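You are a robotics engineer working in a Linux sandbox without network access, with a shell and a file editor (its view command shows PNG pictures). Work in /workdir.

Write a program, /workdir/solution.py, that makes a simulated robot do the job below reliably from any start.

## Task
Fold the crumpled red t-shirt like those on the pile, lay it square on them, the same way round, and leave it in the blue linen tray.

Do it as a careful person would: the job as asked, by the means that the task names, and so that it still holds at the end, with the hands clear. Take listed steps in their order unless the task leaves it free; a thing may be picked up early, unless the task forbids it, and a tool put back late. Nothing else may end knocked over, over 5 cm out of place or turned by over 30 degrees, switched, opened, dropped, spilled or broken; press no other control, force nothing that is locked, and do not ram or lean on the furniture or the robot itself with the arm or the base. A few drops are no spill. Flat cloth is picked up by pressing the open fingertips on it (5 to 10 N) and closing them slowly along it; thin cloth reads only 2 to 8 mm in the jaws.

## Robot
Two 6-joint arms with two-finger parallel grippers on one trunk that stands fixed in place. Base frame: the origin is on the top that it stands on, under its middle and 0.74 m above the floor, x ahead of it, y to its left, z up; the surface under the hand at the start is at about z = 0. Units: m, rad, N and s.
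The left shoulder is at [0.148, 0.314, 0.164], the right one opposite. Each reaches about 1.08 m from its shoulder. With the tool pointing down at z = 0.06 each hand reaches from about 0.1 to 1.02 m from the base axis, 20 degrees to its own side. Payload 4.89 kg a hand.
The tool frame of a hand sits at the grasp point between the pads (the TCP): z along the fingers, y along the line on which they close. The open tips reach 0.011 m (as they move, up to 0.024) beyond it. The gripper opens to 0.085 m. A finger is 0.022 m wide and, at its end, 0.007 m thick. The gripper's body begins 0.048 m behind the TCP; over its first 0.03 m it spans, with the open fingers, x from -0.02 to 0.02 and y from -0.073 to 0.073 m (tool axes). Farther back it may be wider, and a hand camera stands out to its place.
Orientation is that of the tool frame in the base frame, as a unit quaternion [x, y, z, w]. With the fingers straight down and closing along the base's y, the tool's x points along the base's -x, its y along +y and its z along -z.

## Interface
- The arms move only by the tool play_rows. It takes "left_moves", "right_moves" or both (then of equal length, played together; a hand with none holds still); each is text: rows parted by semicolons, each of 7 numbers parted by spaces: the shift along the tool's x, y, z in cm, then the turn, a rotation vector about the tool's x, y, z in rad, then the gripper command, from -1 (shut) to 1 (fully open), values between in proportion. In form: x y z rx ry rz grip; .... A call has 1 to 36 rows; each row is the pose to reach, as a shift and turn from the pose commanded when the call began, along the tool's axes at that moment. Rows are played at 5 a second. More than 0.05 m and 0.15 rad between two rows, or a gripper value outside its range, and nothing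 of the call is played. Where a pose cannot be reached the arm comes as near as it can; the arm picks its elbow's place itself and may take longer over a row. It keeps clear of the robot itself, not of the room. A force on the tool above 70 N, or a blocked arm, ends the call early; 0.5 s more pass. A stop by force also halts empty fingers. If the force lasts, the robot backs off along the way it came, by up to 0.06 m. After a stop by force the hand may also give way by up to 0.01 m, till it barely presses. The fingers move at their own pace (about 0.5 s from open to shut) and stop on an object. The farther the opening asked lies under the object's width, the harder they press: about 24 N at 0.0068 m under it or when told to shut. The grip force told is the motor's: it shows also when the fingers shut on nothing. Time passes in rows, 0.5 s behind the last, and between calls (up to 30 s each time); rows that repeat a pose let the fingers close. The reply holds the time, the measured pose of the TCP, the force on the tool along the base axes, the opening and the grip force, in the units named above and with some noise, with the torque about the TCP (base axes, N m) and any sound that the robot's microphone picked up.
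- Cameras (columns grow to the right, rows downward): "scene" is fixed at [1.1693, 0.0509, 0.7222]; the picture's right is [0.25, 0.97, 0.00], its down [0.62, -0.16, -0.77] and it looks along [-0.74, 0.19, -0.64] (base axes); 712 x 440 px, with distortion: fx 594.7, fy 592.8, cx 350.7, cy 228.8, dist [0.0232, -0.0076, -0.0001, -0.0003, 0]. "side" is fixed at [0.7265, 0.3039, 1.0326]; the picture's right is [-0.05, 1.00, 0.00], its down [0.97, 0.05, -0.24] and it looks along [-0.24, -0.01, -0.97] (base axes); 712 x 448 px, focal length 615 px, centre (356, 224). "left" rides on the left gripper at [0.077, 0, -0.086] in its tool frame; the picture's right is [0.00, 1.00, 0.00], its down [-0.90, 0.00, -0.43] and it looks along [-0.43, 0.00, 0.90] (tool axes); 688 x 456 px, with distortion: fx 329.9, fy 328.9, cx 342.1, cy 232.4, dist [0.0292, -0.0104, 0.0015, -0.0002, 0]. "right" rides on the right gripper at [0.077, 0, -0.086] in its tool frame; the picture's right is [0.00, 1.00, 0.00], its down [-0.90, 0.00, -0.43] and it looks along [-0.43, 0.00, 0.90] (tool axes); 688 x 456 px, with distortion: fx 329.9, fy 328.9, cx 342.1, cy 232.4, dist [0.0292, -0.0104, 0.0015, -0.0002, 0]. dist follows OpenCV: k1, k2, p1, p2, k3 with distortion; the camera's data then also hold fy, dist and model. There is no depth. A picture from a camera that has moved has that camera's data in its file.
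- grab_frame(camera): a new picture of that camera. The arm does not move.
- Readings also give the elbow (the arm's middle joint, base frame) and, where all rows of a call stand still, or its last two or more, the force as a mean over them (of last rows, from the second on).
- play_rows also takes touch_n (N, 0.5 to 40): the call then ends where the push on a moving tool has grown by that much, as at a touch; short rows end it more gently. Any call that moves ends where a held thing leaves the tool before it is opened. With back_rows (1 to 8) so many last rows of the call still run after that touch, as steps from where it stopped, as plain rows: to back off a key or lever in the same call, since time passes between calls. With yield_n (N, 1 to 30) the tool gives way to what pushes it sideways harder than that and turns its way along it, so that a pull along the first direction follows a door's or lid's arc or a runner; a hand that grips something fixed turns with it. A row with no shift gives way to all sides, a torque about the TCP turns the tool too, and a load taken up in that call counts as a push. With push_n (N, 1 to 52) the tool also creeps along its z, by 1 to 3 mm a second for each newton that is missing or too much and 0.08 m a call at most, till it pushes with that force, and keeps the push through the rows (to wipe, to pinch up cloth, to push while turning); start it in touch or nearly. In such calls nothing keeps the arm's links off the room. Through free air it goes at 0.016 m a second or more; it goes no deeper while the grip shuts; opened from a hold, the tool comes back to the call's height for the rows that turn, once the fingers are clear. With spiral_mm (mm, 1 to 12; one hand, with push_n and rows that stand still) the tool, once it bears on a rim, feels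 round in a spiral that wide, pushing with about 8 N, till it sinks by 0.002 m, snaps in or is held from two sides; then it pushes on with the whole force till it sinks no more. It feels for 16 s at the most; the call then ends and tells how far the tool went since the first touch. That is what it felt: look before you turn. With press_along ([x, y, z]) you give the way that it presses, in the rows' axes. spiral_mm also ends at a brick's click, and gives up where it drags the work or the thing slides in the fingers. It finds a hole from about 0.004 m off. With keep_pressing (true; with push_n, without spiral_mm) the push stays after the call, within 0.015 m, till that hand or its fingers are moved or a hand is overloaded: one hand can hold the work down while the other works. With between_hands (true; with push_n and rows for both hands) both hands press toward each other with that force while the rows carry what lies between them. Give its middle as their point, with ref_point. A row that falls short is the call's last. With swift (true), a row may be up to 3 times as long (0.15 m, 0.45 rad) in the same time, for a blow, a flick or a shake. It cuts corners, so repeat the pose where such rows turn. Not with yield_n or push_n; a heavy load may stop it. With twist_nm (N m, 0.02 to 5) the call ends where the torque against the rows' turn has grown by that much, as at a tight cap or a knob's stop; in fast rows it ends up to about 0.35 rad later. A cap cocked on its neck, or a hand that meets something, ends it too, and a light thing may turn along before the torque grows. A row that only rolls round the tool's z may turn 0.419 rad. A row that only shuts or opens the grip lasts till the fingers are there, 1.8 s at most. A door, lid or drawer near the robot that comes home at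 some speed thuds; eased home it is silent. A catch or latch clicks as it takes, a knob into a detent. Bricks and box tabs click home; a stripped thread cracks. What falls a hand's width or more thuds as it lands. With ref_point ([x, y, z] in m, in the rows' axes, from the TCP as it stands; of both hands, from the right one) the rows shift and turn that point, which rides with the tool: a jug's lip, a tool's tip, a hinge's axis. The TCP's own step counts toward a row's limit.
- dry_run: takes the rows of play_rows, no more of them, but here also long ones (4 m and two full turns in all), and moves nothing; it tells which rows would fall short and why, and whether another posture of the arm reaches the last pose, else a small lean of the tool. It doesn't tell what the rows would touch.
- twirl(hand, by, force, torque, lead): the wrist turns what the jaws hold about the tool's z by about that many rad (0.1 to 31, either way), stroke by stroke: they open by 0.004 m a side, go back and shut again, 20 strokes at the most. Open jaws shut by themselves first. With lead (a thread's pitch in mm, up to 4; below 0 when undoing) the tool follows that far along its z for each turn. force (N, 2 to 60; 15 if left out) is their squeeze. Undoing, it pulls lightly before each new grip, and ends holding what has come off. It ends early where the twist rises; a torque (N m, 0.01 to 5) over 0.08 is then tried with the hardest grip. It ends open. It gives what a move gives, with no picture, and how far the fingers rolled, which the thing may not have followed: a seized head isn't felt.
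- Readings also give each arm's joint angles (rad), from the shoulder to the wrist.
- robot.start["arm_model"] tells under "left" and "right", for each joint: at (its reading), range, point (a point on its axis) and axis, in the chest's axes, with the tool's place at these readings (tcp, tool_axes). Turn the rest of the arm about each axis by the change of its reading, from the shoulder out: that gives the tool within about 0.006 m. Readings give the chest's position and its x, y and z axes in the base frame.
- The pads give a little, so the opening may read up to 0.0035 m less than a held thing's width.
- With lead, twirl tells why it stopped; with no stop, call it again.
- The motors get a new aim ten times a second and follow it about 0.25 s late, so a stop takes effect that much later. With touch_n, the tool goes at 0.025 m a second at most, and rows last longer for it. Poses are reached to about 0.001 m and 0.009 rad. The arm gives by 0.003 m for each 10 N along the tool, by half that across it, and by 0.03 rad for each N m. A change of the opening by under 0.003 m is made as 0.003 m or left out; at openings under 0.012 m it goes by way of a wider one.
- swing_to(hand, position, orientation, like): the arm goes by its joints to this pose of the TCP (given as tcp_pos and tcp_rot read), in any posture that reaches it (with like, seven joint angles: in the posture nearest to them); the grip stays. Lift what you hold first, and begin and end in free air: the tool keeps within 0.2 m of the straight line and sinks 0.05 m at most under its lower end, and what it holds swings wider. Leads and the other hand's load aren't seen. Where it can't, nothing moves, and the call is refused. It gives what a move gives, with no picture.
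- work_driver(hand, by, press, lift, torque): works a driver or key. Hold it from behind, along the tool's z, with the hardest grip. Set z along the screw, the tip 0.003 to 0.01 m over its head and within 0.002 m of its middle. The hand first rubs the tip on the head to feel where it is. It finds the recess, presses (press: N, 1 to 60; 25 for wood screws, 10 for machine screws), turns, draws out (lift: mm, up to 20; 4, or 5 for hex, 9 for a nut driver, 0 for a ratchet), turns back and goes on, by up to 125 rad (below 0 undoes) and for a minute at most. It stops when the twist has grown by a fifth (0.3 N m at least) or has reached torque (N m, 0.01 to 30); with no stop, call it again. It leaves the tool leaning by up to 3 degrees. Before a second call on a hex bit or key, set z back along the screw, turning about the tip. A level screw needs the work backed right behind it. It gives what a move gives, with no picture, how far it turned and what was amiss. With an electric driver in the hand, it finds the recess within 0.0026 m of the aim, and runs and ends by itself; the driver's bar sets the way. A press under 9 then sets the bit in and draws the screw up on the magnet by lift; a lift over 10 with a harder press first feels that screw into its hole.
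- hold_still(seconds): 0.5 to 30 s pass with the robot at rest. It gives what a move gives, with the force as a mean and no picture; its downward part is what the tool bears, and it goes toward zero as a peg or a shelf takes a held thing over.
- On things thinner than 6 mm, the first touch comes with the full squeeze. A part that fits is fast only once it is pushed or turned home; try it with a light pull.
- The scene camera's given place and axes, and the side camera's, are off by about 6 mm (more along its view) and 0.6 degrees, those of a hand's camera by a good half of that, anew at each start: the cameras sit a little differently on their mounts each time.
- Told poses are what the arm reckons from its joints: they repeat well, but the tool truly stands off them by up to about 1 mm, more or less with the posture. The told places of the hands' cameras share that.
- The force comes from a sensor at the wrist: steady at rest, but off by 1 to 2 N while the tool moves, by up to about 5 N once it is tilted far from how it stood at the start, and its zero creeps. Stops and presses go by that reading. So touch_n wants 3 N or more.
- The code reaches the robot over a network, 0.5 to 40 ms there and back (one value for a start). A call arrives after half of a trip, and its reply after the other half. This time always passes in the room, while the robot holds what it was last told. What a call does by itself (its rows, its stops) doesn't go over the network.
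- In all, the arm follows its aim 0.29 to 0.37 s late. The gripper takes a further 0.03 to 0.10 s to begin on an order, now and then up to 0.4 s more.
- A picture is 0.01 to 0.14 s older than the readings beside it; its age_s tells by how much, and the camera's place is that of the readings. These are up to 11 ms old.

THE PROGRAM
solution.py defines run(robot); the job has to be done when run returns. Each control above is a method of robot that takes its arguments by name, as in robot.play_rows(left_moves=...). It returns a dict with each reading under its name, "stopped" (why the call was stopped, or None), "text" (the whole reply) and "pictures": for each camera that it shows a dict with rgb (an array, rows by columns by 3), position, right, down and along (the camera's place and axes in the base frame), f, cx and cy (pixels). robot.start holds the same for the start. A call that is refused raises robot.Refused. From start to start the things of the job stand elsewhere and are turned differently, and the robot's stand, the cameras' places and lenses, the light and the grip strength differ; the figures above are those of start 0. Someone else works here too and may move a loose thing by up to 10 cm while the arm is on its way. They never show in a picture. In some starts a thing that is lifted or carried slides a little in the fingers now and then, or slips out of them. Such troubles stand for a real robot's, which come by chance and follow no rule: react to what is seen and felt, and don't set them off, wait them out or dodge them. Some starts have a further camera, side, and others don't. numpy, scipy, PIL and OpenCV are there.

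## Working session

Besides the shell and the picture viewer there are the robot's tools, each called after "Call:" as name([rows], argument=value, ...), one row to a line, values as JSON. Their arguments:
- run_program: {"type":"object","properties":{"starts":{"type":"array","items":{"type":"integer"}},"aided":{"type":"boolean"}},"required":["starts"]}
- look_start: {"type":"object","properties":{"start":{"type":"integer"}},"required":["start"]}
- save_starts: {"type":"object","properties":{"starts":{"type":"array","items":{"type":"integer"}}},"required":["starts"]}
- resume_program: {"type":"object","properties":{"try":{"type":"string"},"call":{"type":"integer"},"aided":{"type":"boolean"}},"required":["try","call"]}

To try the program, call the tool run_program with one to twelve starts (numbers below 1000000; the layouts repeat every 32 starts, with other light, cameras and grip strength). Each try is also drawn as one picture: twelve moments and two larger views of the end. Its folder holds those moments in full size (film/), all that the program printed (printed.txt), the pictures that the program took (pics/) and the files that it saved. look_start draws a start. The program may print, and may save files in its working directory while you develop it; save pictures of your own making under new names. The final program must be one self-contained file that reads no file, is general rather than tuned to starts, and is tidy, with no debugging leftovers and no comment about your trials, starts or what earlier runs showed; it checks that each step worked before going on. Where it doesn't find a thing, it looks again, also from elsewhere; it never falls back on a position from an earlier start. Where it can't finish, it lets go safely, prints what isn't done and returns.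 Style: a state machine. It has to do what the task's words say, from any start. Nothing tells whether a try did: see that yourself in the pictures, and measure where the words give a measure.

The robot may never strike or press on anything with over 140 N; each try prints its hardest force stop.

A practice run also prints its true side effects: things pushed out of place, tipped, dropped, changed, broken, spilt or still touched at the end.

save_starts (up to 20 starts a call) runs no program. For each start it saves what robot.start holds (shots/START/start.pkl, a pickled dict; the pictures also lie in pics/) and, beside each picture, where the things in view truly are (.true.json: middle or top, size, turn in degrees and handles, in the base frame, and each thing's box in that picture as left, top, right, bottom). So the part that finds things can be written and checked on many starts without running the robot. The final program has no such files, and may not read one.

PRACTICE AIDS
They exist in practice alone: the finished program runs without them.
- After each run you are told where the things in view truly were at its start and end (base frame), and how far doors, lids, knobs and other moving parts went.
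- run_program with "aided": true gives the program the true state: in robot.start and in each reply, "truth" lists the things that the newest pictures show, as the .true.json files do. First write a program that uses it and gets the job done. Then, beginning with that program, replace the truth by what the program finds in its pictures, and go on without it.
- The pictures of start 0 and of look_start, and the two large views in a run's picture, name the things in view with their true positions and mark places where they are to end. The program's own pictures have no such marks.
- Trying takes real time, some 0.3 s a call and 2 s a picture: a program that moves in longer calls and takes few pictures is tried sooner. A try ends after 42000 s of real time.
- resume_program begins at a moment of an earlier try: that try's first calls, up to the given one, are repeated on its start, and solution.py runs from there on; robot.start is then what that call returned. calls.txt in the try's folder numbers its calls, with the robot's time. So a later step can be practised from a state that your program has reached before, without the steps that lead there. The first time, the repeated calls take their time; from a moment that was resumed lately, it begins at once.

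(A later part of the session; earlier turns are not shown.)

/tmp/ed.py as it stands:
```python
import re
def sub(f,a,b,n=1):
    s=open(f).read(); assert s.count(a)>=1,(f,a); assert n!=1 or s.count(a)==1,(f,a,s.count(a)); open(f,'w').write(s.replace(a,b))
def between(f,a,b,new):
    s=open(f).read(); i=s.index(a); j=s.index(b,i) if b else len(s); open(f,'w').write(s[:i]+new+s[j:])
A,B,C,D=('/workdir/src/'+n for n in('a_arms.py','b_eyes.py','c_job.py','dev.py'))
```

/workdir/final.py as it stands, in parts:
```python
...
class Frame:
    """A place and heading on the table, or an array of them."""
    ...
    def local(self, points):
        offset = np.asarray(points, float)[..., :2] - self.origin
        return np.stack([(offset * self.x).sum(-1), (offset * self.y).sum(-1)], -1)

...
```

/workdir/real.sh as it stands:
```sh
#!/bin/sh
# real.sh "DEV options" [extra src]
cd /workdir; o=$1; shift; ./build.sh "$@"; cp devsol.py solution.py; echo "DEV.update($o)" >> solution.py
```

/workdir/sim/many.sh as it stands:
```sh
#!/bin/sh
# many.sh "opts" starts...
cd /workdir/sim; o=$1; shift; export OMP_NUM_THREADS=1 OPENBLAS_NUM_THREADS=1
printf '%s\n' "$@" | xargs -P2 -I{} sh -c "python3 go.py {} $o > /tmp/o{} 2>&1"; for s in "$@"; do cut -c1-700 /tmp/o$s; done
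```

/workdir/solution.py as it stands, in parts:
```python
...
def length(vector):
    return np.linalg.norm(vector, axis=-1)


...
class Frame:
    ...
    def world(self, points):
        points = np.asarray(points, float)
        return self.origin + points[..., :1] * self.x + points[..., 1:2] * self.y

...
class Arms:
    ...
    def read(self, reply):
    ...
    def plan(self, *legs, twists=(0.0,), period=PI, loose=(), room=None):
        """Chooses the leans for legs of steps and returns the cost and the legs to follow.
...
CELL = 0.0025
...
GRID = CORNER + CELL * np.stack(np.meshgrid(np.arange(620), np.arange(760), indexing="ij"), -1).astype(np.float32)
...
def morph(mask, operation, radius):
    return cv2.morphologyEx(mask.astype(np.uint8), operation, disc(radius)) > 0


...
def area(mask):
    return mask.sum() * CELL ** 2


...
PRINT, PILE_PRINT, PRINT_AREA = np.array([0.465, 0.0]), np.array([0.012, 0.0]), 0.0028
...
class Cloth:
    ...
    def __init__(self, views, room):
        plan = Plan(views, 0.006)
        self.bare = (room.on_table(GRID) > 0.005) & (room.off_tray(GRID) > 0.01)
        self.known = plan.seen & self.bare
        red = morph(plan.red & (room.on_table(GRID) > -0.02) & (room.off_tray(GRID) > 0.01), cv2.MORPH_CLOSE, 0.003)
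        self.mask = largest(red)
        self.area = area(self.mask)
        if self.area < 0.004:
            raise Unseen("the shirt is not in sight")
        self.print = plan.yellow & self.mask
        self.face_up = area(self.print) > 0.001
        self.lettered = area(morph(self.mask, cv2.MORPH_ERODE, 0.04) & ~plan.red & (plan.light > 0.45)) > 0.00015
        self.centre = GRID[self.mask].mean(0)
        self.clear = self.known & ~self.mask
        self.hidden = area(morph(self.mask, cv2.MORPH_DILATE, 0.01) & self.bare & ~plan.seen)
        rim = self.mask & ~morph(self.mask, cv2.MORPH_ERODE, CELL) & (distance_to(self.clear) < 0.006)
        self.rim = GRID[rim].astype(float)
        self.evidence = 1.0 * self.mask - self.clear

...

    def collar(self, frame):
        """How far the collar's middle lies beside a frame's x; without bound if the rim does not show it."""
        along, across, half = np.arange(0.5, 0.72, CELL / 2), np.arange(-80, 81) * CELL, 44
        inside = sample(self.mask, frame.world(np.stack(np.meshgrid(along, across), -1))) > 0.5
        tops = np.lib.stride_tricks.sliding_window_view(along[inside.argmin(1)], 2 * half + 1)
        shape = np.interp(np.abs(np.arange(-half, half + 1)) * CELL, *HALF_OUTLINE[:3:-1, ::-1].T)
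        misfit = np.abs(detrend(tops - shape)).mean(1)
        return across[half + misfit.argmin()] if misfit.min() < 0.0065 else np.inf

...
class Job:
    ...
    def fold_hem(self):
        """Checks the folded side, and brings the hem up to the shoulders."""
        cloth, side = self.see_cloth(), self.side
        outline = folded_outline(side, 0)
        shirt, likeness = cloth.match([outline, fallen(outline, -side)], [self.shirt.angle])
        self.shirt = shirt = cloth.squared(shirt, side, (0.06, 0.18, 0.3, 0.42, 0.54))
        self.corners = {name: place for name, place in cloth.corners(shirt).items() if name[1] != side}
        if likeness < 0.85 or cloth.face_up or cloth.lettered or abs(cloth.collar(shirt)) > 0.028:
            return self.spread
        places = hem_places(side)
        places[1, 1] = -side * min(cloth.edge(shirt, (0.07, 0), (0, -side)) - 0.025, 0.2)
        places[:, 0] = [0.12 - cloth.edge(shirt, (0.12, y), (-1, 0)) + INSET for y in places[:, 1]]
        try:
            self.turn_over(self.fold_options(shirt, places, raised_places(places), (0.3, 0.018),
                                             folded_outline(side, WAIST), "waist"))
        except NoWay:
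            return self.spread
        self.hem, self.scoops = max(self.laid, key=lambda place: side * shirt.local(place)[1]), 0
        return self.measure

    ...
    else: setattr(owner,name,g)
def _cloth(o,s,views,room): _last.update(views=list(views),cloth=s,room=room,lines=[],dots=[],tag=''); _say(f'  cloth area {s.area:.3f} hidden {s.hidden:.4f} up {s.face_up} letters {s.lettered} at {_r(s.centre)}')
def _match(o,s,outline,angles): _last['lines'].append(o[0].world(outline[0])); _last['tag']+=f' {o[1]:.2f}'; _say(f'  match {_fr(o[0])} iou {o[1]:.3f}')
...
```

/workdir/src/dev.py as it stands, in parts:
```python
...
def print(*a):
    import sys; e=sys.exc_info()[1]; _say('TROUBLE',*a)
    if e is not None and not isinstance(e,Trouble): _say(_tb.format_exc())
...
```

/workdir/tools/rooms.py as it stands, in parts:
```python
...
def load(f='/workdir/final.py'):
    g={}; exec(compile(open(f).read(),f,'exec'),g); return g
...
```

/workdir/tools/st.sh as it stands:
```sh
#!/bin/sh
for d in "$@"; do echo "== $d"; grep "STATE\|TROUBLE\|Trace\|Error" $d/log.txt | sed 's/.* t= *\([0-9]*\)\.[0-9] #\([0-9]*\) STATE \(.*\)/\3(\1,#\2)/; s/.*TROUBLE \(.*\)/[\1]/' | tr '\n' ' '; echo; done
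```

View /workdir/sim/out/20/d05_spread.jpg

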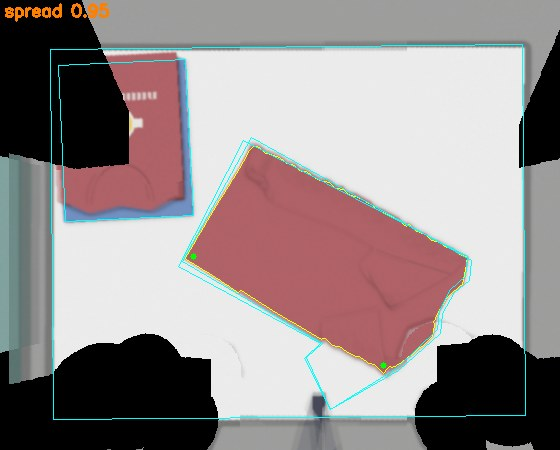

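```bash
cd /workdir; grep -n "lettered" src/*.py tools/*.py; python3 - <<'E'
exec(open('/tmp/ed.py').read())
sub(B,"        self.lettered = area(morph(self.mask, cv2.MORPH_ERODE, 0.04) & ~plan.red & (plan.light > 0.45)) > 0.00015\n","        self.pale = GRID[morph(self.mask, cv2.MORPH_ERODE, 0.04) & ~plan.red & (plan.light > 0.45)]\n")
sub(B,"    def collar(self, frame):\n",'''    def shows_front(self, frame):
        """Whether the print shows, or some of the letters under it."""
        return self.face_up or (length(self.pale - frame.world(PRINT)) < 0.16).sum() * CELL ** 2 > 0.00015

    def collar(self, frame):
''')
sub(C,"cloth.face_up or cloth.lettered or abs","cloth.shows_front(shirt) or abs")
sub(D,"letters {s.lettered}","pale {len(s.pale)}")
E
./real.sh "max_miss=8,states=80,film=1,raw=1,once=240"; timeout 200 sim/many.sh "states=11 max_miss=2 every=9 'flat=(0.5,-0.06,-100,-1)'" 20 >/dev/null 2>&1; grep "STATE\|TROUBLE\|Error" sim/out/20/log.txt | awk '{printf "%s ", $NF}'; tail -1 solution.py
```

```text
src/b_eyes.py:286:        self.lettered = area(morph(self.mask, cv2.MORPH_ERODE, 0.04) & ~plan.red & (plan.light > 0.45)) > 0.00015
src/c_job.py:796:        if likeness < 0.85 or cloth.face_up or cloth.lettered or abs(cloth.collar(shirt)) > 0.028:
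src/dev.py:52:def _cloth(o,s,views,room): _last.update(views=list(views),cloth=s,room=room,lines=[],dots=[],tag=''); _say(f'  cloth area {s.area:.3f} hidden {s.hidden:.4f} up {s.face_up} letters {s.lettered} at {_r(s.centre)}')
survey make_room assess spread draw_flat assess fold_side fold_hem measure fetch_tray drape DEV.update(max_miss=8,states=80,film=1,raw=1,once=240)
```

Call:
run_program(starts=[49,52,57,36])

```text
start 49: the program ran to its end; ended at 237 s after 112 calls; force stops 0; side effects: none; picture: runs/017_start49/film.png
truly, at the start (base frame, m): blue linen tray inside top [0.581, 0.539, 0.004], turned 91.0 degrees; red staff t-shirt middle [0.651, 0.098, 0.039], its own corners (two of the hem, then the upper outer ends) [[0.772, 0.043, 0.002], [0.695, 0.075, 0.002], [0.671, 0.165, 0.001], [0.719, -0.03, 0.001]], the middle of its top edge [0.532, 0.119, 0.002], 14% lying open; folded staff t-shirt middle [0.582, 0.535, 0.033], turned 92.0 degrees; folded staff t-shirt middle [0.575, 0.537, 0.013], turned 91.0 degrees; blue linen tray middle [0.581, 0.539, 0.005], turned 91.0 degrees; burger press plunger middle [0.44, 0.87, 0.302], slid to -0.0 (shut 0.0, open 0.085); salad spinner lid middle [0.155, 0.905, 0.255], turned to -0.0 degrees (shut 0.0, open 105.0)
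truly, at the end (base frame, m): blue linen tray inside top [0.578, 0.54, 0.004], turned 91.0 degrees; red staff t-shirt middle [0.596, 0.547, 0.054], its own corners (two of the hem, then the upper outer ends) [[0.457, 0.472, 0.045], [0.475, 0.618, 0.055], [0.536, 0.483, 0.056], [0.555, 0.578, 0.047]], the middle of its top edge [0.405, 0.559, 0.045], 30% lying open
truly, parts that move: burger press plunger slides from 0 (shut) to 85 (open) mm: -0 at the start, -0 to -0 on the way, -0 at the end; salad spinner lid turns from 0 (shut) to 105 (open) degrees: -0 at the start, -0 to -0 on the way, -0 at the end; fork drawer slides from 0 (shut) to 352 (open) mm: 0 at the start, 0 to 0 on the way, 0 at the end

start 52: the program ran to its end; ended at 243 s after 127 calls; force stops 0; side effects: none; picture: runs/017_start52/film.png
truly, at the start (base frame, m): blue linen tray inside top [0.624, 0.489, 0.004], turned 92.0 degrees; red staff t-shirt middle [0.65, -0.008, 0.039], its own corners (two of the hem, then the upper outer ends) [[0.781, -0.022, 0.002], [0.699, -0.016, 0.002], [0.647, 0.062, 0.001], [0.755, -0.108, 0.001]], the middle of its top edge [0.53, -0.026, 0.002], 14% lying open; folded staff t-shirt middle [0.625, 0.485, 0.033], turned 93.0 degrees; folded staff t-shirt middle [0.618, 0.487, 0.013], turned 91.0 degrees; blue linen tray middle [0.624, 0.489, 0.005], turned 92.0 degrees; burger press plunger middle [0.49, 0.82, 0.302], slid to -0.0 (shut 0.0, open 0.085)
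truly, at the end (base frame, m): blue linen tray inside top [0.625, 0.489, 0.004], turned 91.0 degrees; red staff t-shirt middle [0.642, 0.49, 0.055], its own corners (two of the hem, then the upper outer ends) [[0.508, 0.429, 0.051], [0.531, 0.597, 0.059], [0.581, 0.417, 0.056], [0.576, 0.514, 0.045]], the middle of its top edge [0.46, 0.514, 0.045], 29% lying open; burger press plunger middle [0.49, 0.82, 0.302], slid to -0.0 (shut 0.0, open 0.085)
truly, parts that move: burger press plunger slides from 0 (shut) to 85 (open) mm: -0 at the start, -0 to -0 on the way, -0 at the end

start 57: the program ran to its end; ended at 260 s after 124 calls; force stops 0; side effects: none; picture: runs/017_start57/film.png
truly, at the start (base frame, m): blue linen tray inside top [0.595, 0.546, 0.004], turned 90.0 degrees; red staff t-shirt middle [0.58, 0.138, 0.039], its own corners (two of the hem, then the upper outer ends) [[0.685, 0.057, 0.002], [0.618, 0.105, 0.002], [0.614, 0.199, 0.001], [0.618, -0.002, 0.001]], the middle of its top edge [0.469, 0.186, 0.002], 14% lying open; folded staff t-shirt middle [0.596, 0.543, 0.033], turned 90.0 degrees; folded staff t-shirt middle [0.588, 0.547, 0.013], turned 89.0 degrees; blue linen tray middle [0.595, 0.546, 0.005], turned 90.0 degrees; burger press plunger middle [0.44, 0.87, 0.302], slid to -0.0 (shut 0.0, open 0.085); salad spinner lid middle [0.155, 0.905, 0.255], turned to -0.0 degrees (shut 0.0, open 105.0)
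truly, at the end (base frame, m): blue linen tray inside top [0.594, 0.542, 0.004], turned 90.0 degrees; red staff t-shirt middle [0.474, -0.204, 0.047], its own corners (two of the hem, then the upper outer ends) [[0.493, -0.345, 0.012], [0.421, -0.157, 0.005], [0.458, -0.224, 0.032], [0.437, -0.268, 0.02]], the middle of its top edge [0.425, -0.271, 0.052], 13% lying open
truly, parts that move: burger press plunger slides from 0 (shut) to 85 (open) mm: -0 at the start, -0 to -0 on the way, -0 at the end; salad spinner lid turns from 0 (shut) to 105 (open) degrees: -0 at the start, -0 to -0 on the way, -0 at the end; fork drawer slides from 0 (shut) to 352 (open) mm: 0 at the start, 0 to 0 on the way, 0 at the end; towel drawer slides from 0 (shut) to 352 (open) mm: 0 at the start, 0 to 0 on the way, 0 at the end

start 36: the program ran to its end; ended at 258 s after 145 calls; force stops 0; side effects: pile tray was pushed out of place; picture: runs/017_start36/film.png
truly, at the start (base frame, m): blue linen tray inside top [0.529, 0.297, 0.004], turned 49.0 degrees; red staff t-shirt middle [0.259, -0.034, 0.039], its own corners (two of the hem, then the upper outer ends) [[0.274, -0.166, 0.002], [0.262, -0.084, 0.002], [0.326, -0.017, 0.001], [0.184, -0.159, 0.001]], the middle of its top edge [0.216, 0.079, 0.002], 14% lying open; burger press plunger middle [0.714, 0.587, 0.302], slid to -0.0 (shut 0.0, open 0.085); folded staff t-shirt middle [0.528, 0.293, 0.033], turned 50.0 degrees; folded staff t-shirt middle [0.522, 0.297, 0.013], turned 48.0 degrees; blue linen tray middle [0.529, 0.297, 0.005], turned 49.0 degrees; salad spinner lid middle [0.538, 0.813, 0.255], turned to -0.0 degrees (shut 0.0, open 105.0); salad spinner basket middle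 [0.534, 0.817, 0.169], turned to -0.0 degrees (shut 0.0, open 360.0)
truly, at the end (base frame, m): blue linen tray inside top [0.316, 0.542, 0.004], turned 51.0 degrees; red staff t-shirt middle [0.265, 0.061, 0.011], its own corners (two of the hem, then the upper outer ends) [[0.539, 0.424, 0.006], [0.494, 0.03, 0.002], [-0.049, -0.114, 0.016], [0.352, -0.081, 0.005]], the middle of its top edge [0.098, -0.111, 0.002], 38% lying open
truly, parts that move: burger press plunger slides from 0 (shut) to 85 (open) mm: -0 at the start, -0 to -0 on the way, -0 at the end; salad spinner lid turns from 0 (shut) to 105 (open) degrees: -0 at the start, -0 to -0 on the way, -0 at the end; salad spinner basket turns from 0 (shut) to 360 (open) degrees: -0 at the start, -0 to -0 on the way, -0 at the end
```

```bash
cd /workdir; for s in 49 52 57 36; do echo == $s; sh tools/st.sh runs/017_start$s; done 2>&1 | cut -c1-220
```

```text
== 49
== runs/017_start49
survey(0,#0) pull_out(4,#5) trail(24,#13) take_far_end(32,#15) lay_open(54,#26) assess(63,#31) spread(66,#34) draw_flat(87,#39) assess(95,#44) fold_side(98,#47) fold_hem(116,#53) measure(134,#65) fetch_tray(136,#68) drap
== 52
== runs/017_start52
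survey(0,#0) pull_out(4,#5) trail(21,#13) [trail: the cloth slipped out of the left hand] recover(27,#15) make_room(29,#16) assess(29,#16) pull_out(32,#19) trail(48,#27) take_far_end(56,#29) [take_far_end: the cloth slip
== 57
== runs/017_start57
survey(0,#0) pull_out(4,#5) trail(22,#13) take_far_end(30,#15) trail(57,#26) take_far_end(63,#28) lay_open(79,#39) assess(87,#44) spread(91,#47) draw_flat(112,#52) assess(120,#57) fold_side(123,#60) fold_hem(134,#66) mea
== 36
== runs/017_start36
survey(0,#0) make_room(4,#5) assess(23,#14) pull_out(25,#17) trail(42,#25) take_far_end(48,#27) trail(68,#38) take_far_end(74,#40) lay_open(95,#51) assess(104,#56) pull_out(107,#59) trail(121,#70) take_far_end(128,#72) l
```

```bash
cd /workdir; python3 tools/pk.py runs/017_start49 runs/017_start52 runs/017_start57
```

```text
(no output)
```

```bash
cd /workdir; for s in 49 52 57 36; do echo == $s; sh tools/st.sh runs/017_start$s | tail -n +2 | fold -w 200; grep "flaws\|collar\|left_behind\|iou" runs/017_start$s/log.txt | cut -c1-200; done
```

```text
== 49
survey(0,#0) pull_out(4,#5) trail(24,#13) take_far_end(32,#15) lay_open(54,#26) assess(63,#31) spread(66,#34) draw_flat(87,#39) assess(95,#44) fold_side(98,#47) fold_hem(116,#53) measure(134,#65) fetc
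h_tray(136,#68) drape(159,#77) measure(179,#84) fetch_tray(182,#87) drape(190,#91) check(219,#102) finish(221,#104) 
 1910s t= 66.2 #34   match (0.954,-0.077,182.2) iou 0.679
 1911s t= 66.2 #34   doubled iou 0.922 pleats 0.002
 2681s t= 98.6 #47   match (0.513,0.303,-105.6) iou 0.932
 3202s t=120.6 #59   match (0.515,0.305,-105.2) iou 0.931
 3202s t=120.6 #59   collar -0.007
 3639s t=136.7 #68   match (0.535,0.287,-108.1) iou 0.952
 3639s t=136.7 #68   collar -0.005
 4125s t=182.6 #87   match (0.532,0.288,-107.8) iou 0.950
 4125s t=182.6 #87   collar -0.007
 4394s t=207.2 #97   left_behind False scoop 0.036 0.45 0.027 truth None
 4899s t=221.8 #104   flaws {'it sticks out': 0.75, 'it is rumpled': 0.64, 'it is off the middle': 0.33, 'it is too far along': 0.29}
== 52
survey(0,#0) pull_out(4,#5) trail(21,#13) [trail: the cloth slipped out of the left hand] recover(27,#15) make_room(29,#16) assess(29,#16) pull_out(32,#19) trail(48,#27) take_far_end(56,#29) [take_far
_end: the cloth slipped out of the left hand] recover(79,#40) trail(81,#42) take_far_end(88,#44) lay_open(105,#55) assess(114,#60) spread(118,#63) draw_flat(134,#68) assess(143,#73) fold_side(147,#76)
 fold_hem(157,#82) measure(179,#94) fetch_tray(182,#97) drape(202,#106) check(226,#117) finish(228,#119) 
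 3432s t=118.6 #63   match (0.962,-0.031,190.4) iou 0.710
 3433s t=118.6 #63   doubled iou 0.924 pleats 0.013
 4080s t=147.0 #76   match (0.518,0.287,-99.7) iou 0.928
 4324s t=162.3 #88   match (0.518,0.293,-99.2) iou 0.912
 4324s t=162.3 #88   collar 0.000
 4776s t=182.2 #97   match (0.540,0.271,-102.4) iou 0.945
 4776s t=182.2 #97   collar 0.003
 5092s t=214.2 #112   left_behind False scoop 0.036 0.45 0.027 truth None
 5578s t=228.4 #119   flaws {'it sticks out': 0.77, 'it is rumpled': 0.86, 'it is off the middle': 0.54, 'it is too far along': 0.65}
== 57
survey(0,#0) pull_out(4,#5) trail(22,#13) take_far_end(30,#15) trail(57,#26) take_far_end(63,#28) lay_open(79,#39) assess(87,#44) spread(91,#47) draw_flat(112,#52) assess(120,#57) fold_side(123,#60) f
old_hem(134,#66) measure(157,#78) fetch_tray(159,#81) drape(180,#90) check(214,#101) [check: it is rumpled] take_back(217,#103) put_down(234,#109) make_room(241,#112) assess(257,#121) pull_out(260,#12
4) 
 2725s t= 91.2 #47   doubled iou 0.905 pleats 0.020
 3450s t=123.5 #60   match (0.541,0.267,-115.0) iou 0.911
 3808s t=138.6 #72   match (0.544,0.268,-115.0) iou 0.905
 3808s t=138.6 #72   collar -0.007
 4244s t=159.6 #81   match (0.554,0.245,-116.6) iou 0.936
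 4244s t=159.6 #81   collar -0.005
 4854s t=202.3 #96   left_behind False scoop 0.036 0.45 0.027 truth None
 5361s t=217.9 #103   flaws {'it sticks out': 0.94, 'it is rumpled': 1.2, 'it is off the middle': 0.5, 'it is too far along': 0.17}
 6156s t=260.3 #124   doubled iou 0.248 pleats 0.006
== 36
survey(0,#0) make_room(4,#5) assess(23,#14) pull_out(25,#17) trail(42,#25) take_far_end(48,#27) trail(68,#38) take_far_end(74,#40) lay_open(95,#51) assess(104,#56) pull_out(107,#59) trail(121,#70) tak
e_far_end(128,#72) lay_open(144,#83) assess(153,#88) spread(157,#91) pull_out(157,#91) trail(177,#96) take_far_end(184,#98) lay_open(200,#109) assess(208,#114) pull_out(210,#117) trail(220,#122) take_
far_end(227,#124) lay_open(244,#135) assess(252,#140) pull_out(257,#145) 
 2821s t=107.9 #59   doubled iou 0.730 pleats 0.163
 4112s t=157.3 #91   match (0.643,-0.318,138.0) iou 0.790
 4112s t=157.3 #91   doubled iou 0.916 pleats 0.000
 5537s t=210.9 #117   doubled iou 0.691 pleats 0.085
 6611s t=257.6 #145   doubled iou 0.734 pleats 0.111
```

View /workdir/view/o.jpg

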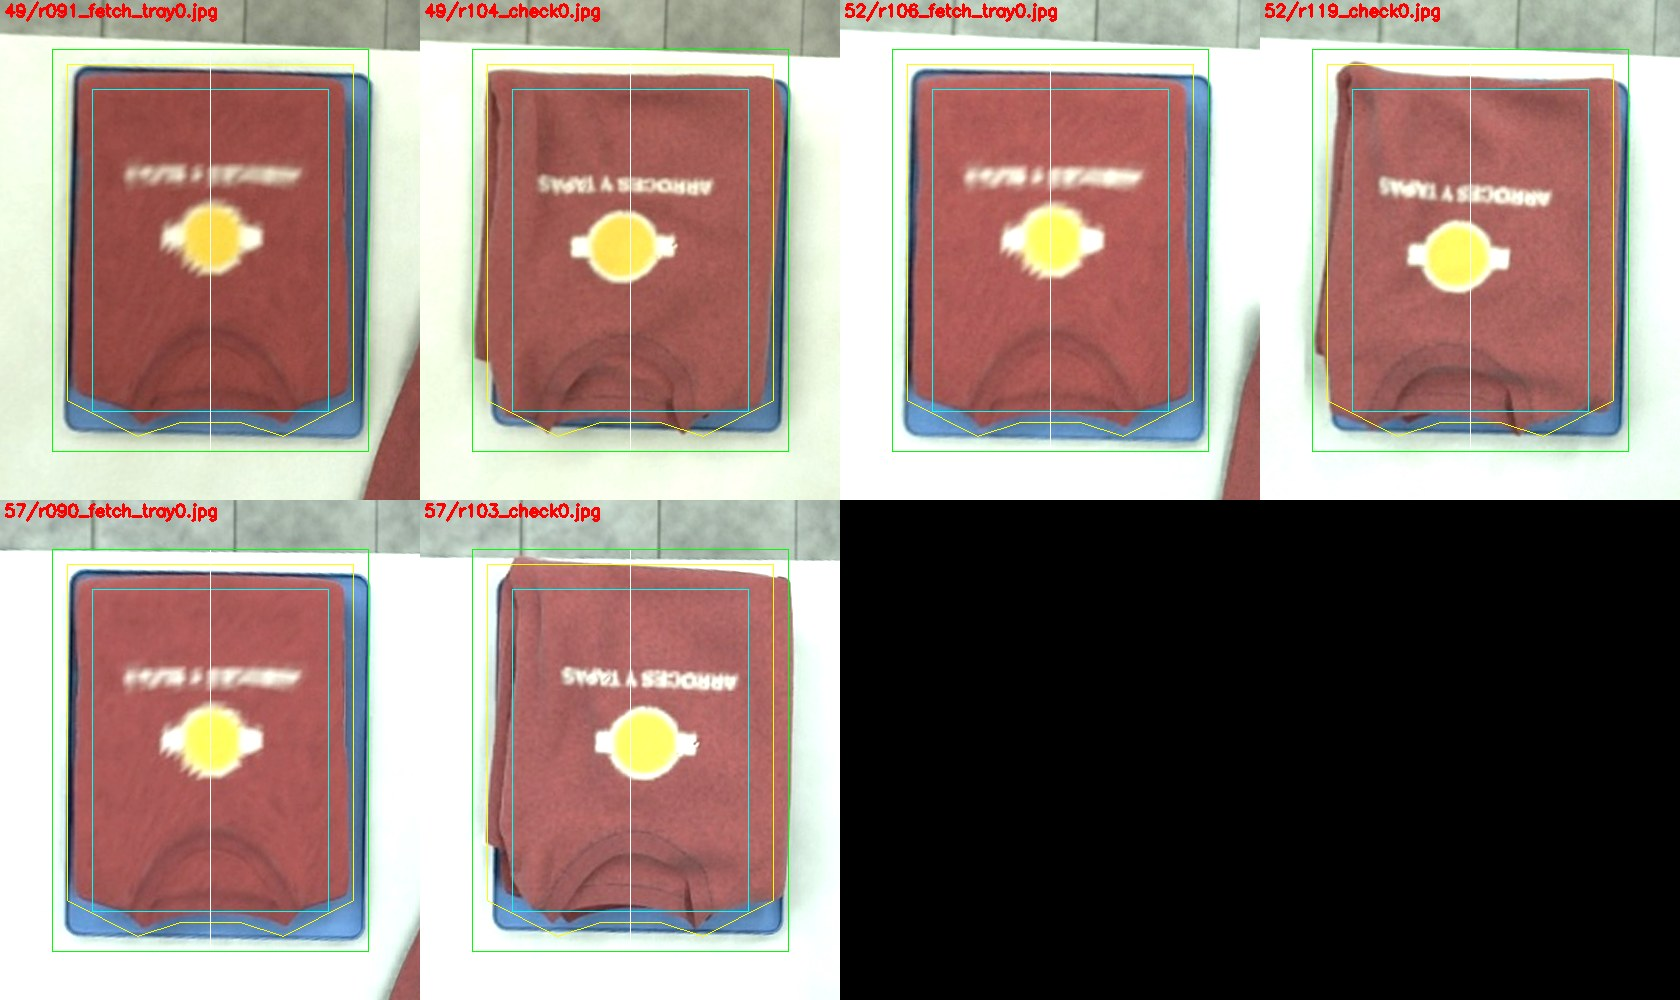

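```bash
cd /workdir; for s in 49 52 57; do echo == $s; grep "pile (\|tray (\|squared\|edge from" runs/017_start$s/log.txt | tail -32 | cut -c1-120; done; cat tools/pk.py
```

```text
== 49
 3639s t=136.7 #68   edge from [0.55, -0.08] way (1, 0): 0.101
 3639s t=136.7 #68   squared (0.519,0.288,-106.2) side 1
 3639s t=136.7 #68   edge from [0.45, 0.1] way (-1, 0): 0.168
 3639s t=136.7 #68   edge from [0.45, -0.1] way (-1, 0): 0.173
 3639s t=136.7 #68   edge from [0.566, 0.0] way (0, 1): 0.122
 3639s t=136.7 #68   edge from [0.324, 0.0] way (0, 1): 0.126
 3639s t=136.7 #68   edge from [0.322, 0.0] way (0, -1): 0.235
 3655s t=140.3 #70   tray (0.583,0.543,1.1) seen 1.00
 3684s t=147.2 #72   tray (0.582,0.543,1.4) seen 1.00
 3745s t=159.3 #77   tray (0.586,0.215,0.0) seen 1.00
 3746s t=159.3 #77   pile (0.591,0.222,2.2)
 4125s t=182.6 #87   edge from [0.35, 0.0] way (0, 1): 0.125
 4125s t=182.6 #87   edge from [0.41, 0.0] way (0, 1): 0.124
 4125s t=182.6 #87   edge from [0.47, 0.0] way (0, 1): 0.124
 4125s t=182.6 #87   edge from [0.53, 0.0] way (0, 1): 0.122
 4125s t=182.6 #87   edge from [0.59, 0.0] way (0, 1): 0.125
 4125s t=182.6 #87   edge from [0.55, 0.08] way (1, 0): 0.100
 4125s t=182.6 #87   edge from [0.55, 0.06] way (1, 0): 0.105
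 4125s t=182.6 #87   edge from [0.55, -0.06] way (1, 0): 0.099
 4125s t=182.6 #87   edge from [0.55, -0.08] way (1, 0): 0.103
 4125s t=182.6 #87   squared (0.521,0.286,-106.3) side 1
 4125s t=182.6 #87   edge from [0.45, 0.1] way (-1, 0): 0.170
 4125s t=182.6 #87   edge from [0.45, -0.1] way (-1, 0): 0.174
 4125s t=182.6 #87   edge from [0.55, 0.0] way (0, 1): 0.121
 4125s t=182.6 #87   edge from [0.322, 0.0] way (0, 1): 0.124
 4125s t=182.6 #87   edge from [0.321, 0.0] way (0, -1): 0.238
 4134s t=185.2 #89   tray (0.585,0.215,0.1) seen 1.00
 4154s t=190.8 #91   tray (0.585,0.216,0.0) seen 1.00
 4154s t=190.8 #91   pile (0.588,0.221,2.1)
 4899s t=221.8 #104   tray (0.587,0.221,181.1) seen 1.00
 4905s t=223.2 #106   tray (0.586,0.221,1.2) seen 1.00
 5081s t=234.9 #111   tray (0.581,0.549,181.2) seen 1.00
== 52
 4324s t=162.3 #88   edge from [0.42, 0.0] way (0, 1): 0.119
 4324s t=162.3 #88   edge from [0.54, 0.0] way (0, 1): 0.113
 4324s t=162.3 #88   edge from [0.55, 0.08] way (1, 0): 0.119
 4324s t=162.3 #88   edge from [0.55, 0.06] way (1, 0): 0.115
 4324s t=162.3 #88   edge from [0.55, -0.06] way (1, 0): 0.113
 4324s t=162.3 #88   edge from [0.55, -0.08] way (1, 0): 0.114
 4324s t=162.3 #88   squared (0.514,0.274,-99.8) side 1
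 4324s t=162.3 #88   edge from [0.07, 0.0] way (0, -1): 0.233
 4324s t=162.3 #88   edge from [0.12, 0.102] way (-1, 0): 0.146
 4324s t=162.3 #88   edge from [0.12, -0.2] way (-1, 0): 0.146
 4776s t=182.2 #97   edge from [0.35, 0.0] way (0, 1): 0.135
 4776s t=182.2 #97   edge from [0.41, 0.0] way (0, 1): 0.122
 4776s t=182.2 #97   edge from [0.47, 0.0] way (0, 1): 0.121
 4776s t=182.2 #97   edge from [0.53, 0.0] way (0, 1): 0.116
 4776s t=182.2 #97   edge from [0.59, 0.0] way (0, 1): 0.115
 4776s t=182.2 #97   edge from [0.55, 0.08] way (1, 0): 0.100
 4776s t=182.2 #97   edge from [0.55, 0.06] way (1, 0): 0.099
 4776s t=182.2 #97   edge from [0.55, -0.06] way (1, 0): 0.099
 4776s t=182.2 #97   edge from [0.55, -0.08] way (1, 0): 0.096
 4776s t=182.2 #97   squared (0.527,0.274,-101.0) side 1
 4776s t=182.2 #97   edge from [0.45, 0.1] way (-1, 0): 0.170
 4776s t=182.2 #97   edge from [0.45, -0.1] way (-1, 0): 0.163
 4776s t=182.2 #97   edge from [0.57, 0.0] way (0, 1): 0.119
 4776s t=182.2 #97   edge from [0.322, 0.0] way (0, 1): 0.134
 4776s t=182.2 #97   edge from [0.332, 0.0] way (0, -1): 0.236
 4790s t=185.7 #99   tray (0.623,0.492,1.8) seen 1.00
 4809s t=190.3 #101   tray (0.623,0.492,1.8) seen 1.00
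 4870s t=202.3 #106   tray (0.628,0.193,1.1) seen 1.00
 4870s t=202.3 #106   pile (0.635,0.197,362.5)
 5578s t=228.4 #119   tray (0.630,0.195,1.1) seen 1.00
 5583s t=229.7 #121   tray (0.631,0.196,1.1) seen 1.00
 5749s t=240.8 #126   tray (0.626,0.494,180.9) seen 1.00
== 57
 3808s t=138.6 #72   edge from [0.54, 0.0] way (0, 1): 0.120
 3808s t=138.6 #72   edge from [0.55, 0.08] way (1, 0): 0.109
 3808s t=138.6 #72   edge from [0.55, 0.06] way (1, 0): 0.114
 3808s t=138.6 #72   edge from [0.55, -0.06] way (1, 0): 0.104
 3808s t=138.6 #72   edge from [0.55, -0.08] way (1, 0): 0.106
 3808s t=138.6 #72   squared (0.525,0.262,-113.4) side 1
 3808s t=138.6 #72   edge from [0.07, 0.0] way (0, -1): 0.209
 3808s t=138.6 #72   edge from [0.12, 0.102] way (-1, 0): 0.145
 3808s t=138.6 #72   edge from [0.12, -0.184] way (-1, 0): 0.141
 4244s t=159.6 #81   edge from [0.35, 0.0] way (0, 1): 0.122
 4244s t=159.6 #81   edge from [0.41, 0.0] way (0, 1): 0.122
 4244s t=159.6 #81   edge from [0.47, 0.0] way (0, 1): 0.120
 4244s t=159.6 #81   edge from [0.53, 0.0] way (0, 1): 0.118
 4244s t=159.6 #81   edge from [0.59, 0.0] way (0, 1): 0.110
 4244s t=159.6 #81   edge from [0.55, 0.08] way (1, 0): 0.095
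 4244s t=159.6 #81   edge from [0.55, 0.06] way (1, 0): 0.103
 4244s t=159.6 #81   edge from [0.55, -0.06] way (1, 0): 0.095
 4244s t=159.6 #81   edge from [0.55, -0.08] way (1, 0): 0.098
 4244s t=159.6 #81   squared (0.536,0.251,-114.5) side 1
 4244s t=159.6 #81   edge from [0.45, 0.1] way (-1, 0): 0.168
 4244s t=159.6 #81   edge from [0.45, -0.1] way (-1, 0): 0.166
 4244s t=159.6 #81   edge from [0.56, 0.0] way (0, 1): 0.118
 4244s t=159.6 #81   edge from [0.324, 0.0] way (0, 1): 0.121
 4244s t=159.6 #81   edge from [0.329, 0.0] way (0, -1): 0.216
 4254s t=162.4 #83   tray (0.596,0.545,-0.4) seen 1.00
 4278s t=168.4 #85   tray (0.596,0.544,-0.1) seen 1.00
 4331s t=180.4 #90   tray (0.593,0.212,-0.6) seen 1.00
 4331s t=180.4 #90   pile (0.599,0.215,0.6)
 5361s t=217.9 #103   tray (0.595,0.211,179.2) seen 1.00
 6071s t=244.0 #114   tray (0.593,0.212,-0.5) seen 1.00
 6077s t=245.2 #116   tray (0.593,0.213,179.8) seen 1.00
 6143s t=257.1 #121   tray (0.596,0.541,180.0) seen 1.00
# pk.py out-size run:pattern ... : top-down views of the pile in the pile's frame
import sys,glob,pickle,re,cv2,numpy as np
sys.path.insert(0,'/workdir'); import final as F
def top(files,pile,z,res=0.001,half=(0.25,0.21)):
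    x,y=np.meshgrid(np.arange(half[0],-half[0],-res),np.arange(half[1],-half[1],-res),indexing='ij')
    P=pile.world(np.stack([x,y],-1)); out=[]
    for f in files:
        pic,clear=pickle.load(open(f[:-4]+'.pkl','rb')); im=cv2.imread(f)
        px,d=F.project(pic,np.dstack([P,np.full(x.shape,z)]).astype(np.float32))
        o=cv2.remap(im,px.astype(np.float32),None,cv2.INTER_CUBIC); o=(255*np.clip(o/255*1.5,0,1)**0.8).astype(np.uint8)
        to=lambda p:np.round(np.c_[(half[1]-p[:,1])/res,(half[0]-p[:,0])/res]).astype(np.int32)
        cv2.polylines(o,[to(F.PILE_OUTLINE)],True,(0,255,255),1); cv2.polylines(o,[to(F.box(F.PILE_HALF+0.015))],True,(0,255,0),1); cv2.polylines(o,[to(F.box(F.PILE_HALF-0.025))],True,(255,255,0),1)
        cv2.line(o,tuple(map(int,to(np.array([[0.2,0]]))[0])),tuple(map(int,to(np.array([[-0.2,0]]))[0])),(255,255,255),1)
        cv2.putText(o,f.split('start')[-1],(4,16),0,0.55,(0,0,255),2); out.append(o)
    return out
if __name__=='__main__':
    out=[]
    for run in sys.argv[1:]:
        log=open(run+'/log.txt').read(); 
        for m in re.finditer(r'#(\d+) STATE check',log):
            n=int(m[1]); p=re.findall(r'pile \(([^)]*)\)',log[:m.start()])[-1].split(','); pile=F.Frame([float(p[0]),float(p[1])],np.radians(float(p[2])))
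            fs=sorted(glob.glob(run+'/r*.jpg')); k=lambda f:int(f.split('/')[-1][1:4])
            before=[f for f in fs if k(f)<=n and 'peel' not in f][-1:]; after=[f for f in fs if k(f)>n][:1]
            out+=top(before,pile,0.043)+top(after,pile,0.062)
            t=re.search(r'TRUTH (.*)',log[m.start():])
            if t:
                t=eval(t[1])[0]; print(run,'corners',np.round(pile.local(t['corners']),3).tolist(),'neck',np.round(pile.local(t['neck']),3),'own',np.round(pile.local(t['own_corners']),3).tolist(),'top',t['top_z'])
    out+=[out[0]*0]*(-len(out)%4)
    cv2.imwrite('/workdir/view/o.jpg',np.vstack([np.hstack(out[i:i+4]) for i in range(0,len(out),4)]),[1,88])
```

```bash
cd /workdir; ls runs/017_start49 | tr '\n' ' '; ls runs | tr '\n' ' '; cat runs/017_start49/calls.txt | tail -5; grep -h "TRUTH" runs/01[34]*/log.txt | head -3 | cut -c1-1500
```

```text
c011_pull_out.jpg c013_pull_out.jpg c015_trail.jpg c017_take_far_end.jpg c020_take_far_end.jpg c022_take_far_end.jpg c024_take_far_end.jpg c026_take_far_end.jpg c028_lay_open.jpg c030_lay_open.jpg c037_spread.jpg c039_spread.jpg c041_draw_flat.jpg c043_draw_flat.jpg c050_fold_side.jpg c052_fold_side.jpg c062_fold_hem.jpg c064_fold_hem.jpg c080_drape.jpg c082_drape.jpg c094_drape.jpg c096_drape.jpg c099_drape.jpg c101_drape.jpg calls.txt d01_pile.jpg d02_table.jpg d03_pull_out.jpg d04_take_far_end.jpg d05_spread.jpg d06_fold_side.jpg d07_fold_hem.jpg d08_pile.jpg d09_drape.jpg d10_pile.jpg d11_drape.jpg d12_peel.jpg d13_check.jpg film film.png log.txt pics printed.txt r003_survey0.jpg r003_survey0.pkl r003_survey1.jpg r003_survey1.pkl r005_survey0.jpg r005_survey0.pkl r018_far.jpg r056_fold_hem0.jpg r056_fold_hem0.pkl r056_fold_hem1.jpg r056_fold_hem1.pkl r059_fold_hem0.jpg r059_fold_hem0.pkl r059_fold_hem1.jpg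 r059_fold_hem1.pkl r068_measure0.jpg r068_measure0.pkl r068_measure1.jpg r068_measure1.pkl r070_fetch_tray0.jpg r070_fetch_tray0.pkl r072_fetch_tray0.jpg r072_fetch_tray0.pkl r077_fetch_tray0.jpg r077_fetch_tray0.pkl r087_measure0.jpg r087_measure0.pkl r087_measure1.jpg r087_measure1.pkl r089_fetch_tray0.jpg r089_fetch_tray0.pkl r091_fetch_tray0.jpg r091_fetch_tray0.pkl r097_peel0.jpg r097_peel0.pkl r104_check0.jpg r104_check0.pkl r106_finish0.jpg r106_finish0.pkl r111_finish0.jpg r111_finish0.pkl s000_survey.pkl s005_pull_out.pkl s013_trail.pkl s015_take_far_end.pkl s026_lay_open.pkl s031_assess.pkl s034_spread.pkl s039_draw_flat.pkl s044_assess.pkl s047_fold_side.pkl s053_fold_hem.pkl s065_measure.pkl s068_fetch_tray.pkl s077_drape.pkl s084_measure.pkl s087_fetch_tray.pkl s091_drape.pkl s102_check.pkl s104_finish.pkl solution.py 003_start18 004_start13 004_start18 004_start8 005_start0 005_start1 005_start12 005_start13 005_start17 005_start18 005_start2 005_start25 005_start26 005_start3 005_start7 005_start8 006_start1 006_start13 006_start22 006_start4 007_start0 007_start1 007_start13 007_start22 008_start0 008_start1 008_start22 008_start7 009_start12 009_start2 009_start21 009_start3 010_start12 011_start3 012_start0 012_start21 012_start3 012_start7 013_start11 013_start13 013_start7 013_start8 014_start33 014_start34 014_start37 014_start46 015_start38 015_start42 015_start47 015_start48 016_start41 016_start50 016_start51 016_start56 017_start36 017_start49 017_start52 017_start57 108 228.1 s play_rows
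109 233.4 s play_rows
110 234.9 s play_rows
111 234.9 s grab_frame
112 237.1 s play_rows
 8970s t=219.9 #113     TRUTH [{'name': 'red staff t-shirt', 'centre': [0.714, 0.134, 0.052], 'corners': [[0.487, 0.252, 0.054], [0.523, -0.015, 0.048], [0.833, -0.014, 0.077], [0.901, 0.255, -0.002]], 'top_z': 0.089, 'own_corners': [[0.744, 0.133, 0.044], [0.781, 0.114, 0.05], [0.634, 0.09, 0.044], [0.604, 0.138, 0.048]], 'lies_open': 0.32, 'neck': [0.498, 0.129, 0.045]}]
10576s t=279.5 #135     TRUTH [{'name': 'red staff t-shirt', 'centre': [0.633, 0.238, 0.06], 'corners': [[0.439, 0.383, 0.056], [0.427, 0.123, 0.056], [0.76, 0.117, 0.069], [0.732, 0.382, 0.075]], 'top_z': 0.1, 'own_corners': [[0.673, 0.3, 0.045], [0.667, 0.161, 0.057], [0.56, 0.211, 0.048], [0.552, 0.298, 0.044]], 'lies_open': 0.28, 'neck': [0.422, 0.265, 0.045]}]
 8173s t=187.6 #96     TRUTH [{'name': 'red staff t-shirt', 'centre': [0.568, 0.2, 0.057], 'corners': [[0.407, 0.328, 0.044], [0.383, 0.08, 0.053], [0.729, 0.075, 0.069], [0.712, 0.329, 0.069]], 'top_z': 0.1, 'own_corners': [[0.45, 0.167, 0.054], [0.439, 0.303, 0.051], [0.515, 0.146, 0.07], [0.518, 0.268, 0.044]], 'lies_open': 0.27, 'neck': [0.41, 0.204, 0.045]}]
```

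```bash
cd /workdir; ls shots | tr '\n' ' '; ls shots/17 shots/17/pics; python3 - <<'E'
import json,glob,re,numpy as np
t=json.load(open(glob.glob('shots/17/pics/*scene.true.json')[0])); print(json.dumps(t)[:2500])
for run in sorted(glob.glob('runs/01[3-7]_*')):
    s=int(run.split('start')[1]); log=open(run+'/log.txt').read()
    T=[]
    for f in glob.glob(f'shots/{s%32}/pics/*.true.json'):
        t=json.load(open(f)); t=t if isinstance(t,list) else t.get('things',t)
        T+=t
    try:
        P=max([x for x in T if x['name'].startswith('folded')],key=lambda x:x['centre'][2]); R=[x for x in T if x['name']=='blue linen tray' and 'centre' in x][0]
    except Exception as e: print(run,e); continue
    p=[float(v) for v in re.search(r'pile \(([^)]*)\)',log)[1].split(',')]; tr=[float(v) for v in re.findall(r'tray \(([^)]*)\)',log[:log.index('pile (')])[-1].split(',')]
    a=np.radians(p[2]); M=np.array([[np.cos(a),np.sin(a)],[-np.sin(a),np.cos(a)]])
    print(run,'pile err',np.round(M@(np.array(p[:2])-P['centre'][:2]),3),'tray err',np.round(M@(np.array(tr[:2])-R['centre'][:2]),3),p[2],P.get('turn_deg',P.get('turn')))
E
```

```text
0 1 10 11 12 13 14 15 16 17 18 19 2 20 21 22 23 24 25 26 27 28 29 3 30 31 4 5 6 7 8 9 shots/17:
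pics
start.pkl

shots/17/pics:
000_left.json
000_left.png
000_left.true.json
000_right.json
000_right.png
000_right.true.json
000_scene.json
000_scene.png
000_scene.true.json
000_side.json
000_side.png
000_side.true.json
{"time_s": 0.0, "things": [{"name": "blue linen tray inside", "top": [0.581, 0.539, 0.004], "size": [0.31, 0.38], "yaw": 91.0}, {"name": "red staff t-shirt", "centre": [0.651, 0.098, 0.039], "corners": [[0.507, 0.101, 0.003], [0.749, -0.033, 0.013], [0.786, 0.145, 0.005], [0.608, 0.219, 0.046]], "top_z": 0.112, "own_corners": [[0.772, 0.043, 0.002], [0.695, 0.075, 0.002], [0.671, 0.165, 0.001], [0.719, -0.03, 0.001]], "lies_open": 0.14, "neck": [0.532, 0.119, 0.002], "box": [299, 312, 497, 457]}, {"name": "folded staff t-shirt", "centre": [0.582, 0.535, 0.033], "size": [0.286, 0.372, 0.02], "yaw": 92.0, "tilt": 0, "foot_top_z": [0.024, 0.043], "box": [376, 168, 598, 300]}, {"name": "folded staff t-shirt", "centre": [0.575, 0.537, 0.013], "size": [0.286, 0.372, 0.02], "yaw": 91.0, "tilt": 0, "foot_top_z": [0.0, 0.026], "box": [377, 222, 599, 309]}, {"name": "blue linen tray", "centre": [0.581, 0.539, 0.005], "size": [0.32, 0.39, 0.009], "yaw": 91.0, "tilt": 0, "foot_top_z": [0.0, 0.009], "box": [347, 169, 607, 327]}, {"name": "burger press plunger", "centre": [0.44, 0.87, 0.302], "moves": "slides", "axis": [0.0, 0.0, -1.0], "now": -0.0, "shut_open": [0.0, 0.085], "box": [474, 0, 524, 58]}]}
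runs/013_start11 pile err [ 0.005 -0.003] tray err [ 0.001 -0.005] 3.3 None
runs/013_start13 pile err [ 0.002 -0.005] tray err [-0.003 -0.004] 0.2 None
runs/013_start7 pile err [0. 0.] tray err [-0.003 -0.001] 359.2 None
runs/013_start8 pile err [0.003 0.001] tray err [ 0.001 -0.   ] 1.2 None
runs/014_start33 pile err [0.006 0.001] tray err [ 0.002 -0.001] 1.9 None
runs/014_start34 pile err [ 0.005 -0.011] tray err [-0.    -0.013] 362.2 None
runs/014_start37 pile err [0.003 0.004] tray err [-0.001  0.004] 356.3 None
runs/014_start46 pile err [-0.002  0.002] tray err [-0.006  0.001] 1.5 None
runs/015_start38 pile err [0.    0.003] tray err [-0.004  0.001] 2.6 None
runs/015_start42 pile err [ 0.001 -0.   ] tray err [-0.004 -0.001] 361.0 None
runs/015_start47 pile err [ 0.002 -0.002] tray err [-0.    -0.003] 361.1 None
runs/015_start48 pile err [0.006 0.005] tray err [0.002 0.004] 366.3 None
runs/016_start41 pile err [ 0.004 -0.   ] tray err [-0.    -0.003] 316.8 None
runs/016_start50 pile err [-0.002  0.002] tray err [-0.006  0.002] 1.2 None
runs/016_start51 pile err [0.003 0.004] tray err [-0.002  0.004] 0.8 None
runs/016_start56 pile err [-0.004 -0.001] tray err [-0.005 -0.002] -3.0 None
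runs/017_start36 pile err [0.004 0.002] tray err [-0.001  0.002] -39.8 None
runs/017_start49 pile err [0.006 0.006] tray err [0.001 0.005] 2.2 None
runs/017_start52 pile err [0.004 0.005] tray err [-0.001  0.003] 362.8 None
runs/017_start57 pile err [ 0.006 -0.002] tray err [0.001 0.   ] -0.0 None
```

```bash
cd /workdir; cat > tools/fin.py <<'E'
# fin.py run:neckx,necky:trayx,trayy,deg ... : last view from above, in the true tray's frame, with the true neck
import sys,glob,re,numpy as np,cv2
sys.path.insert(0,'/workdir'); sys.path.insert(0,'/workdir/tools'); import final as F; from pk import top
out=[]
for a in sys.argv[1:]:
    run,n,t=a.split(':'); n=eval(n); t=eval(t); fr=F.Frame(t[:2],np.radians(t[2]-90))
    fs=sorted(glob.glob(run+'/r*_survey0.jpg'))[-1:]+sorted(glob.glob(run+'/r*.jpg'))[-1:]
    o=top(fs[:1],fr,0.043,0.0007)+top(fs[1:],fr,0.05,0.0007); p=fr.local(np.array(n))
    cv2.circle(o[1],(int((0.21-p[1])/0.0007),int((0.25-p[0])/0.0007)),4,(0,255,0),-1); out.append(np.hstack(o))
cv2.imwrite('view/o.jpg',np.vstack(out),[1,88])
E
python3 tools/fin.py runs/017_start49:0.405,0.559:0.578,0.540,91 runs/017_start52:0.46,0.514:0.625,0.489,91
```

```text
(no output)
```

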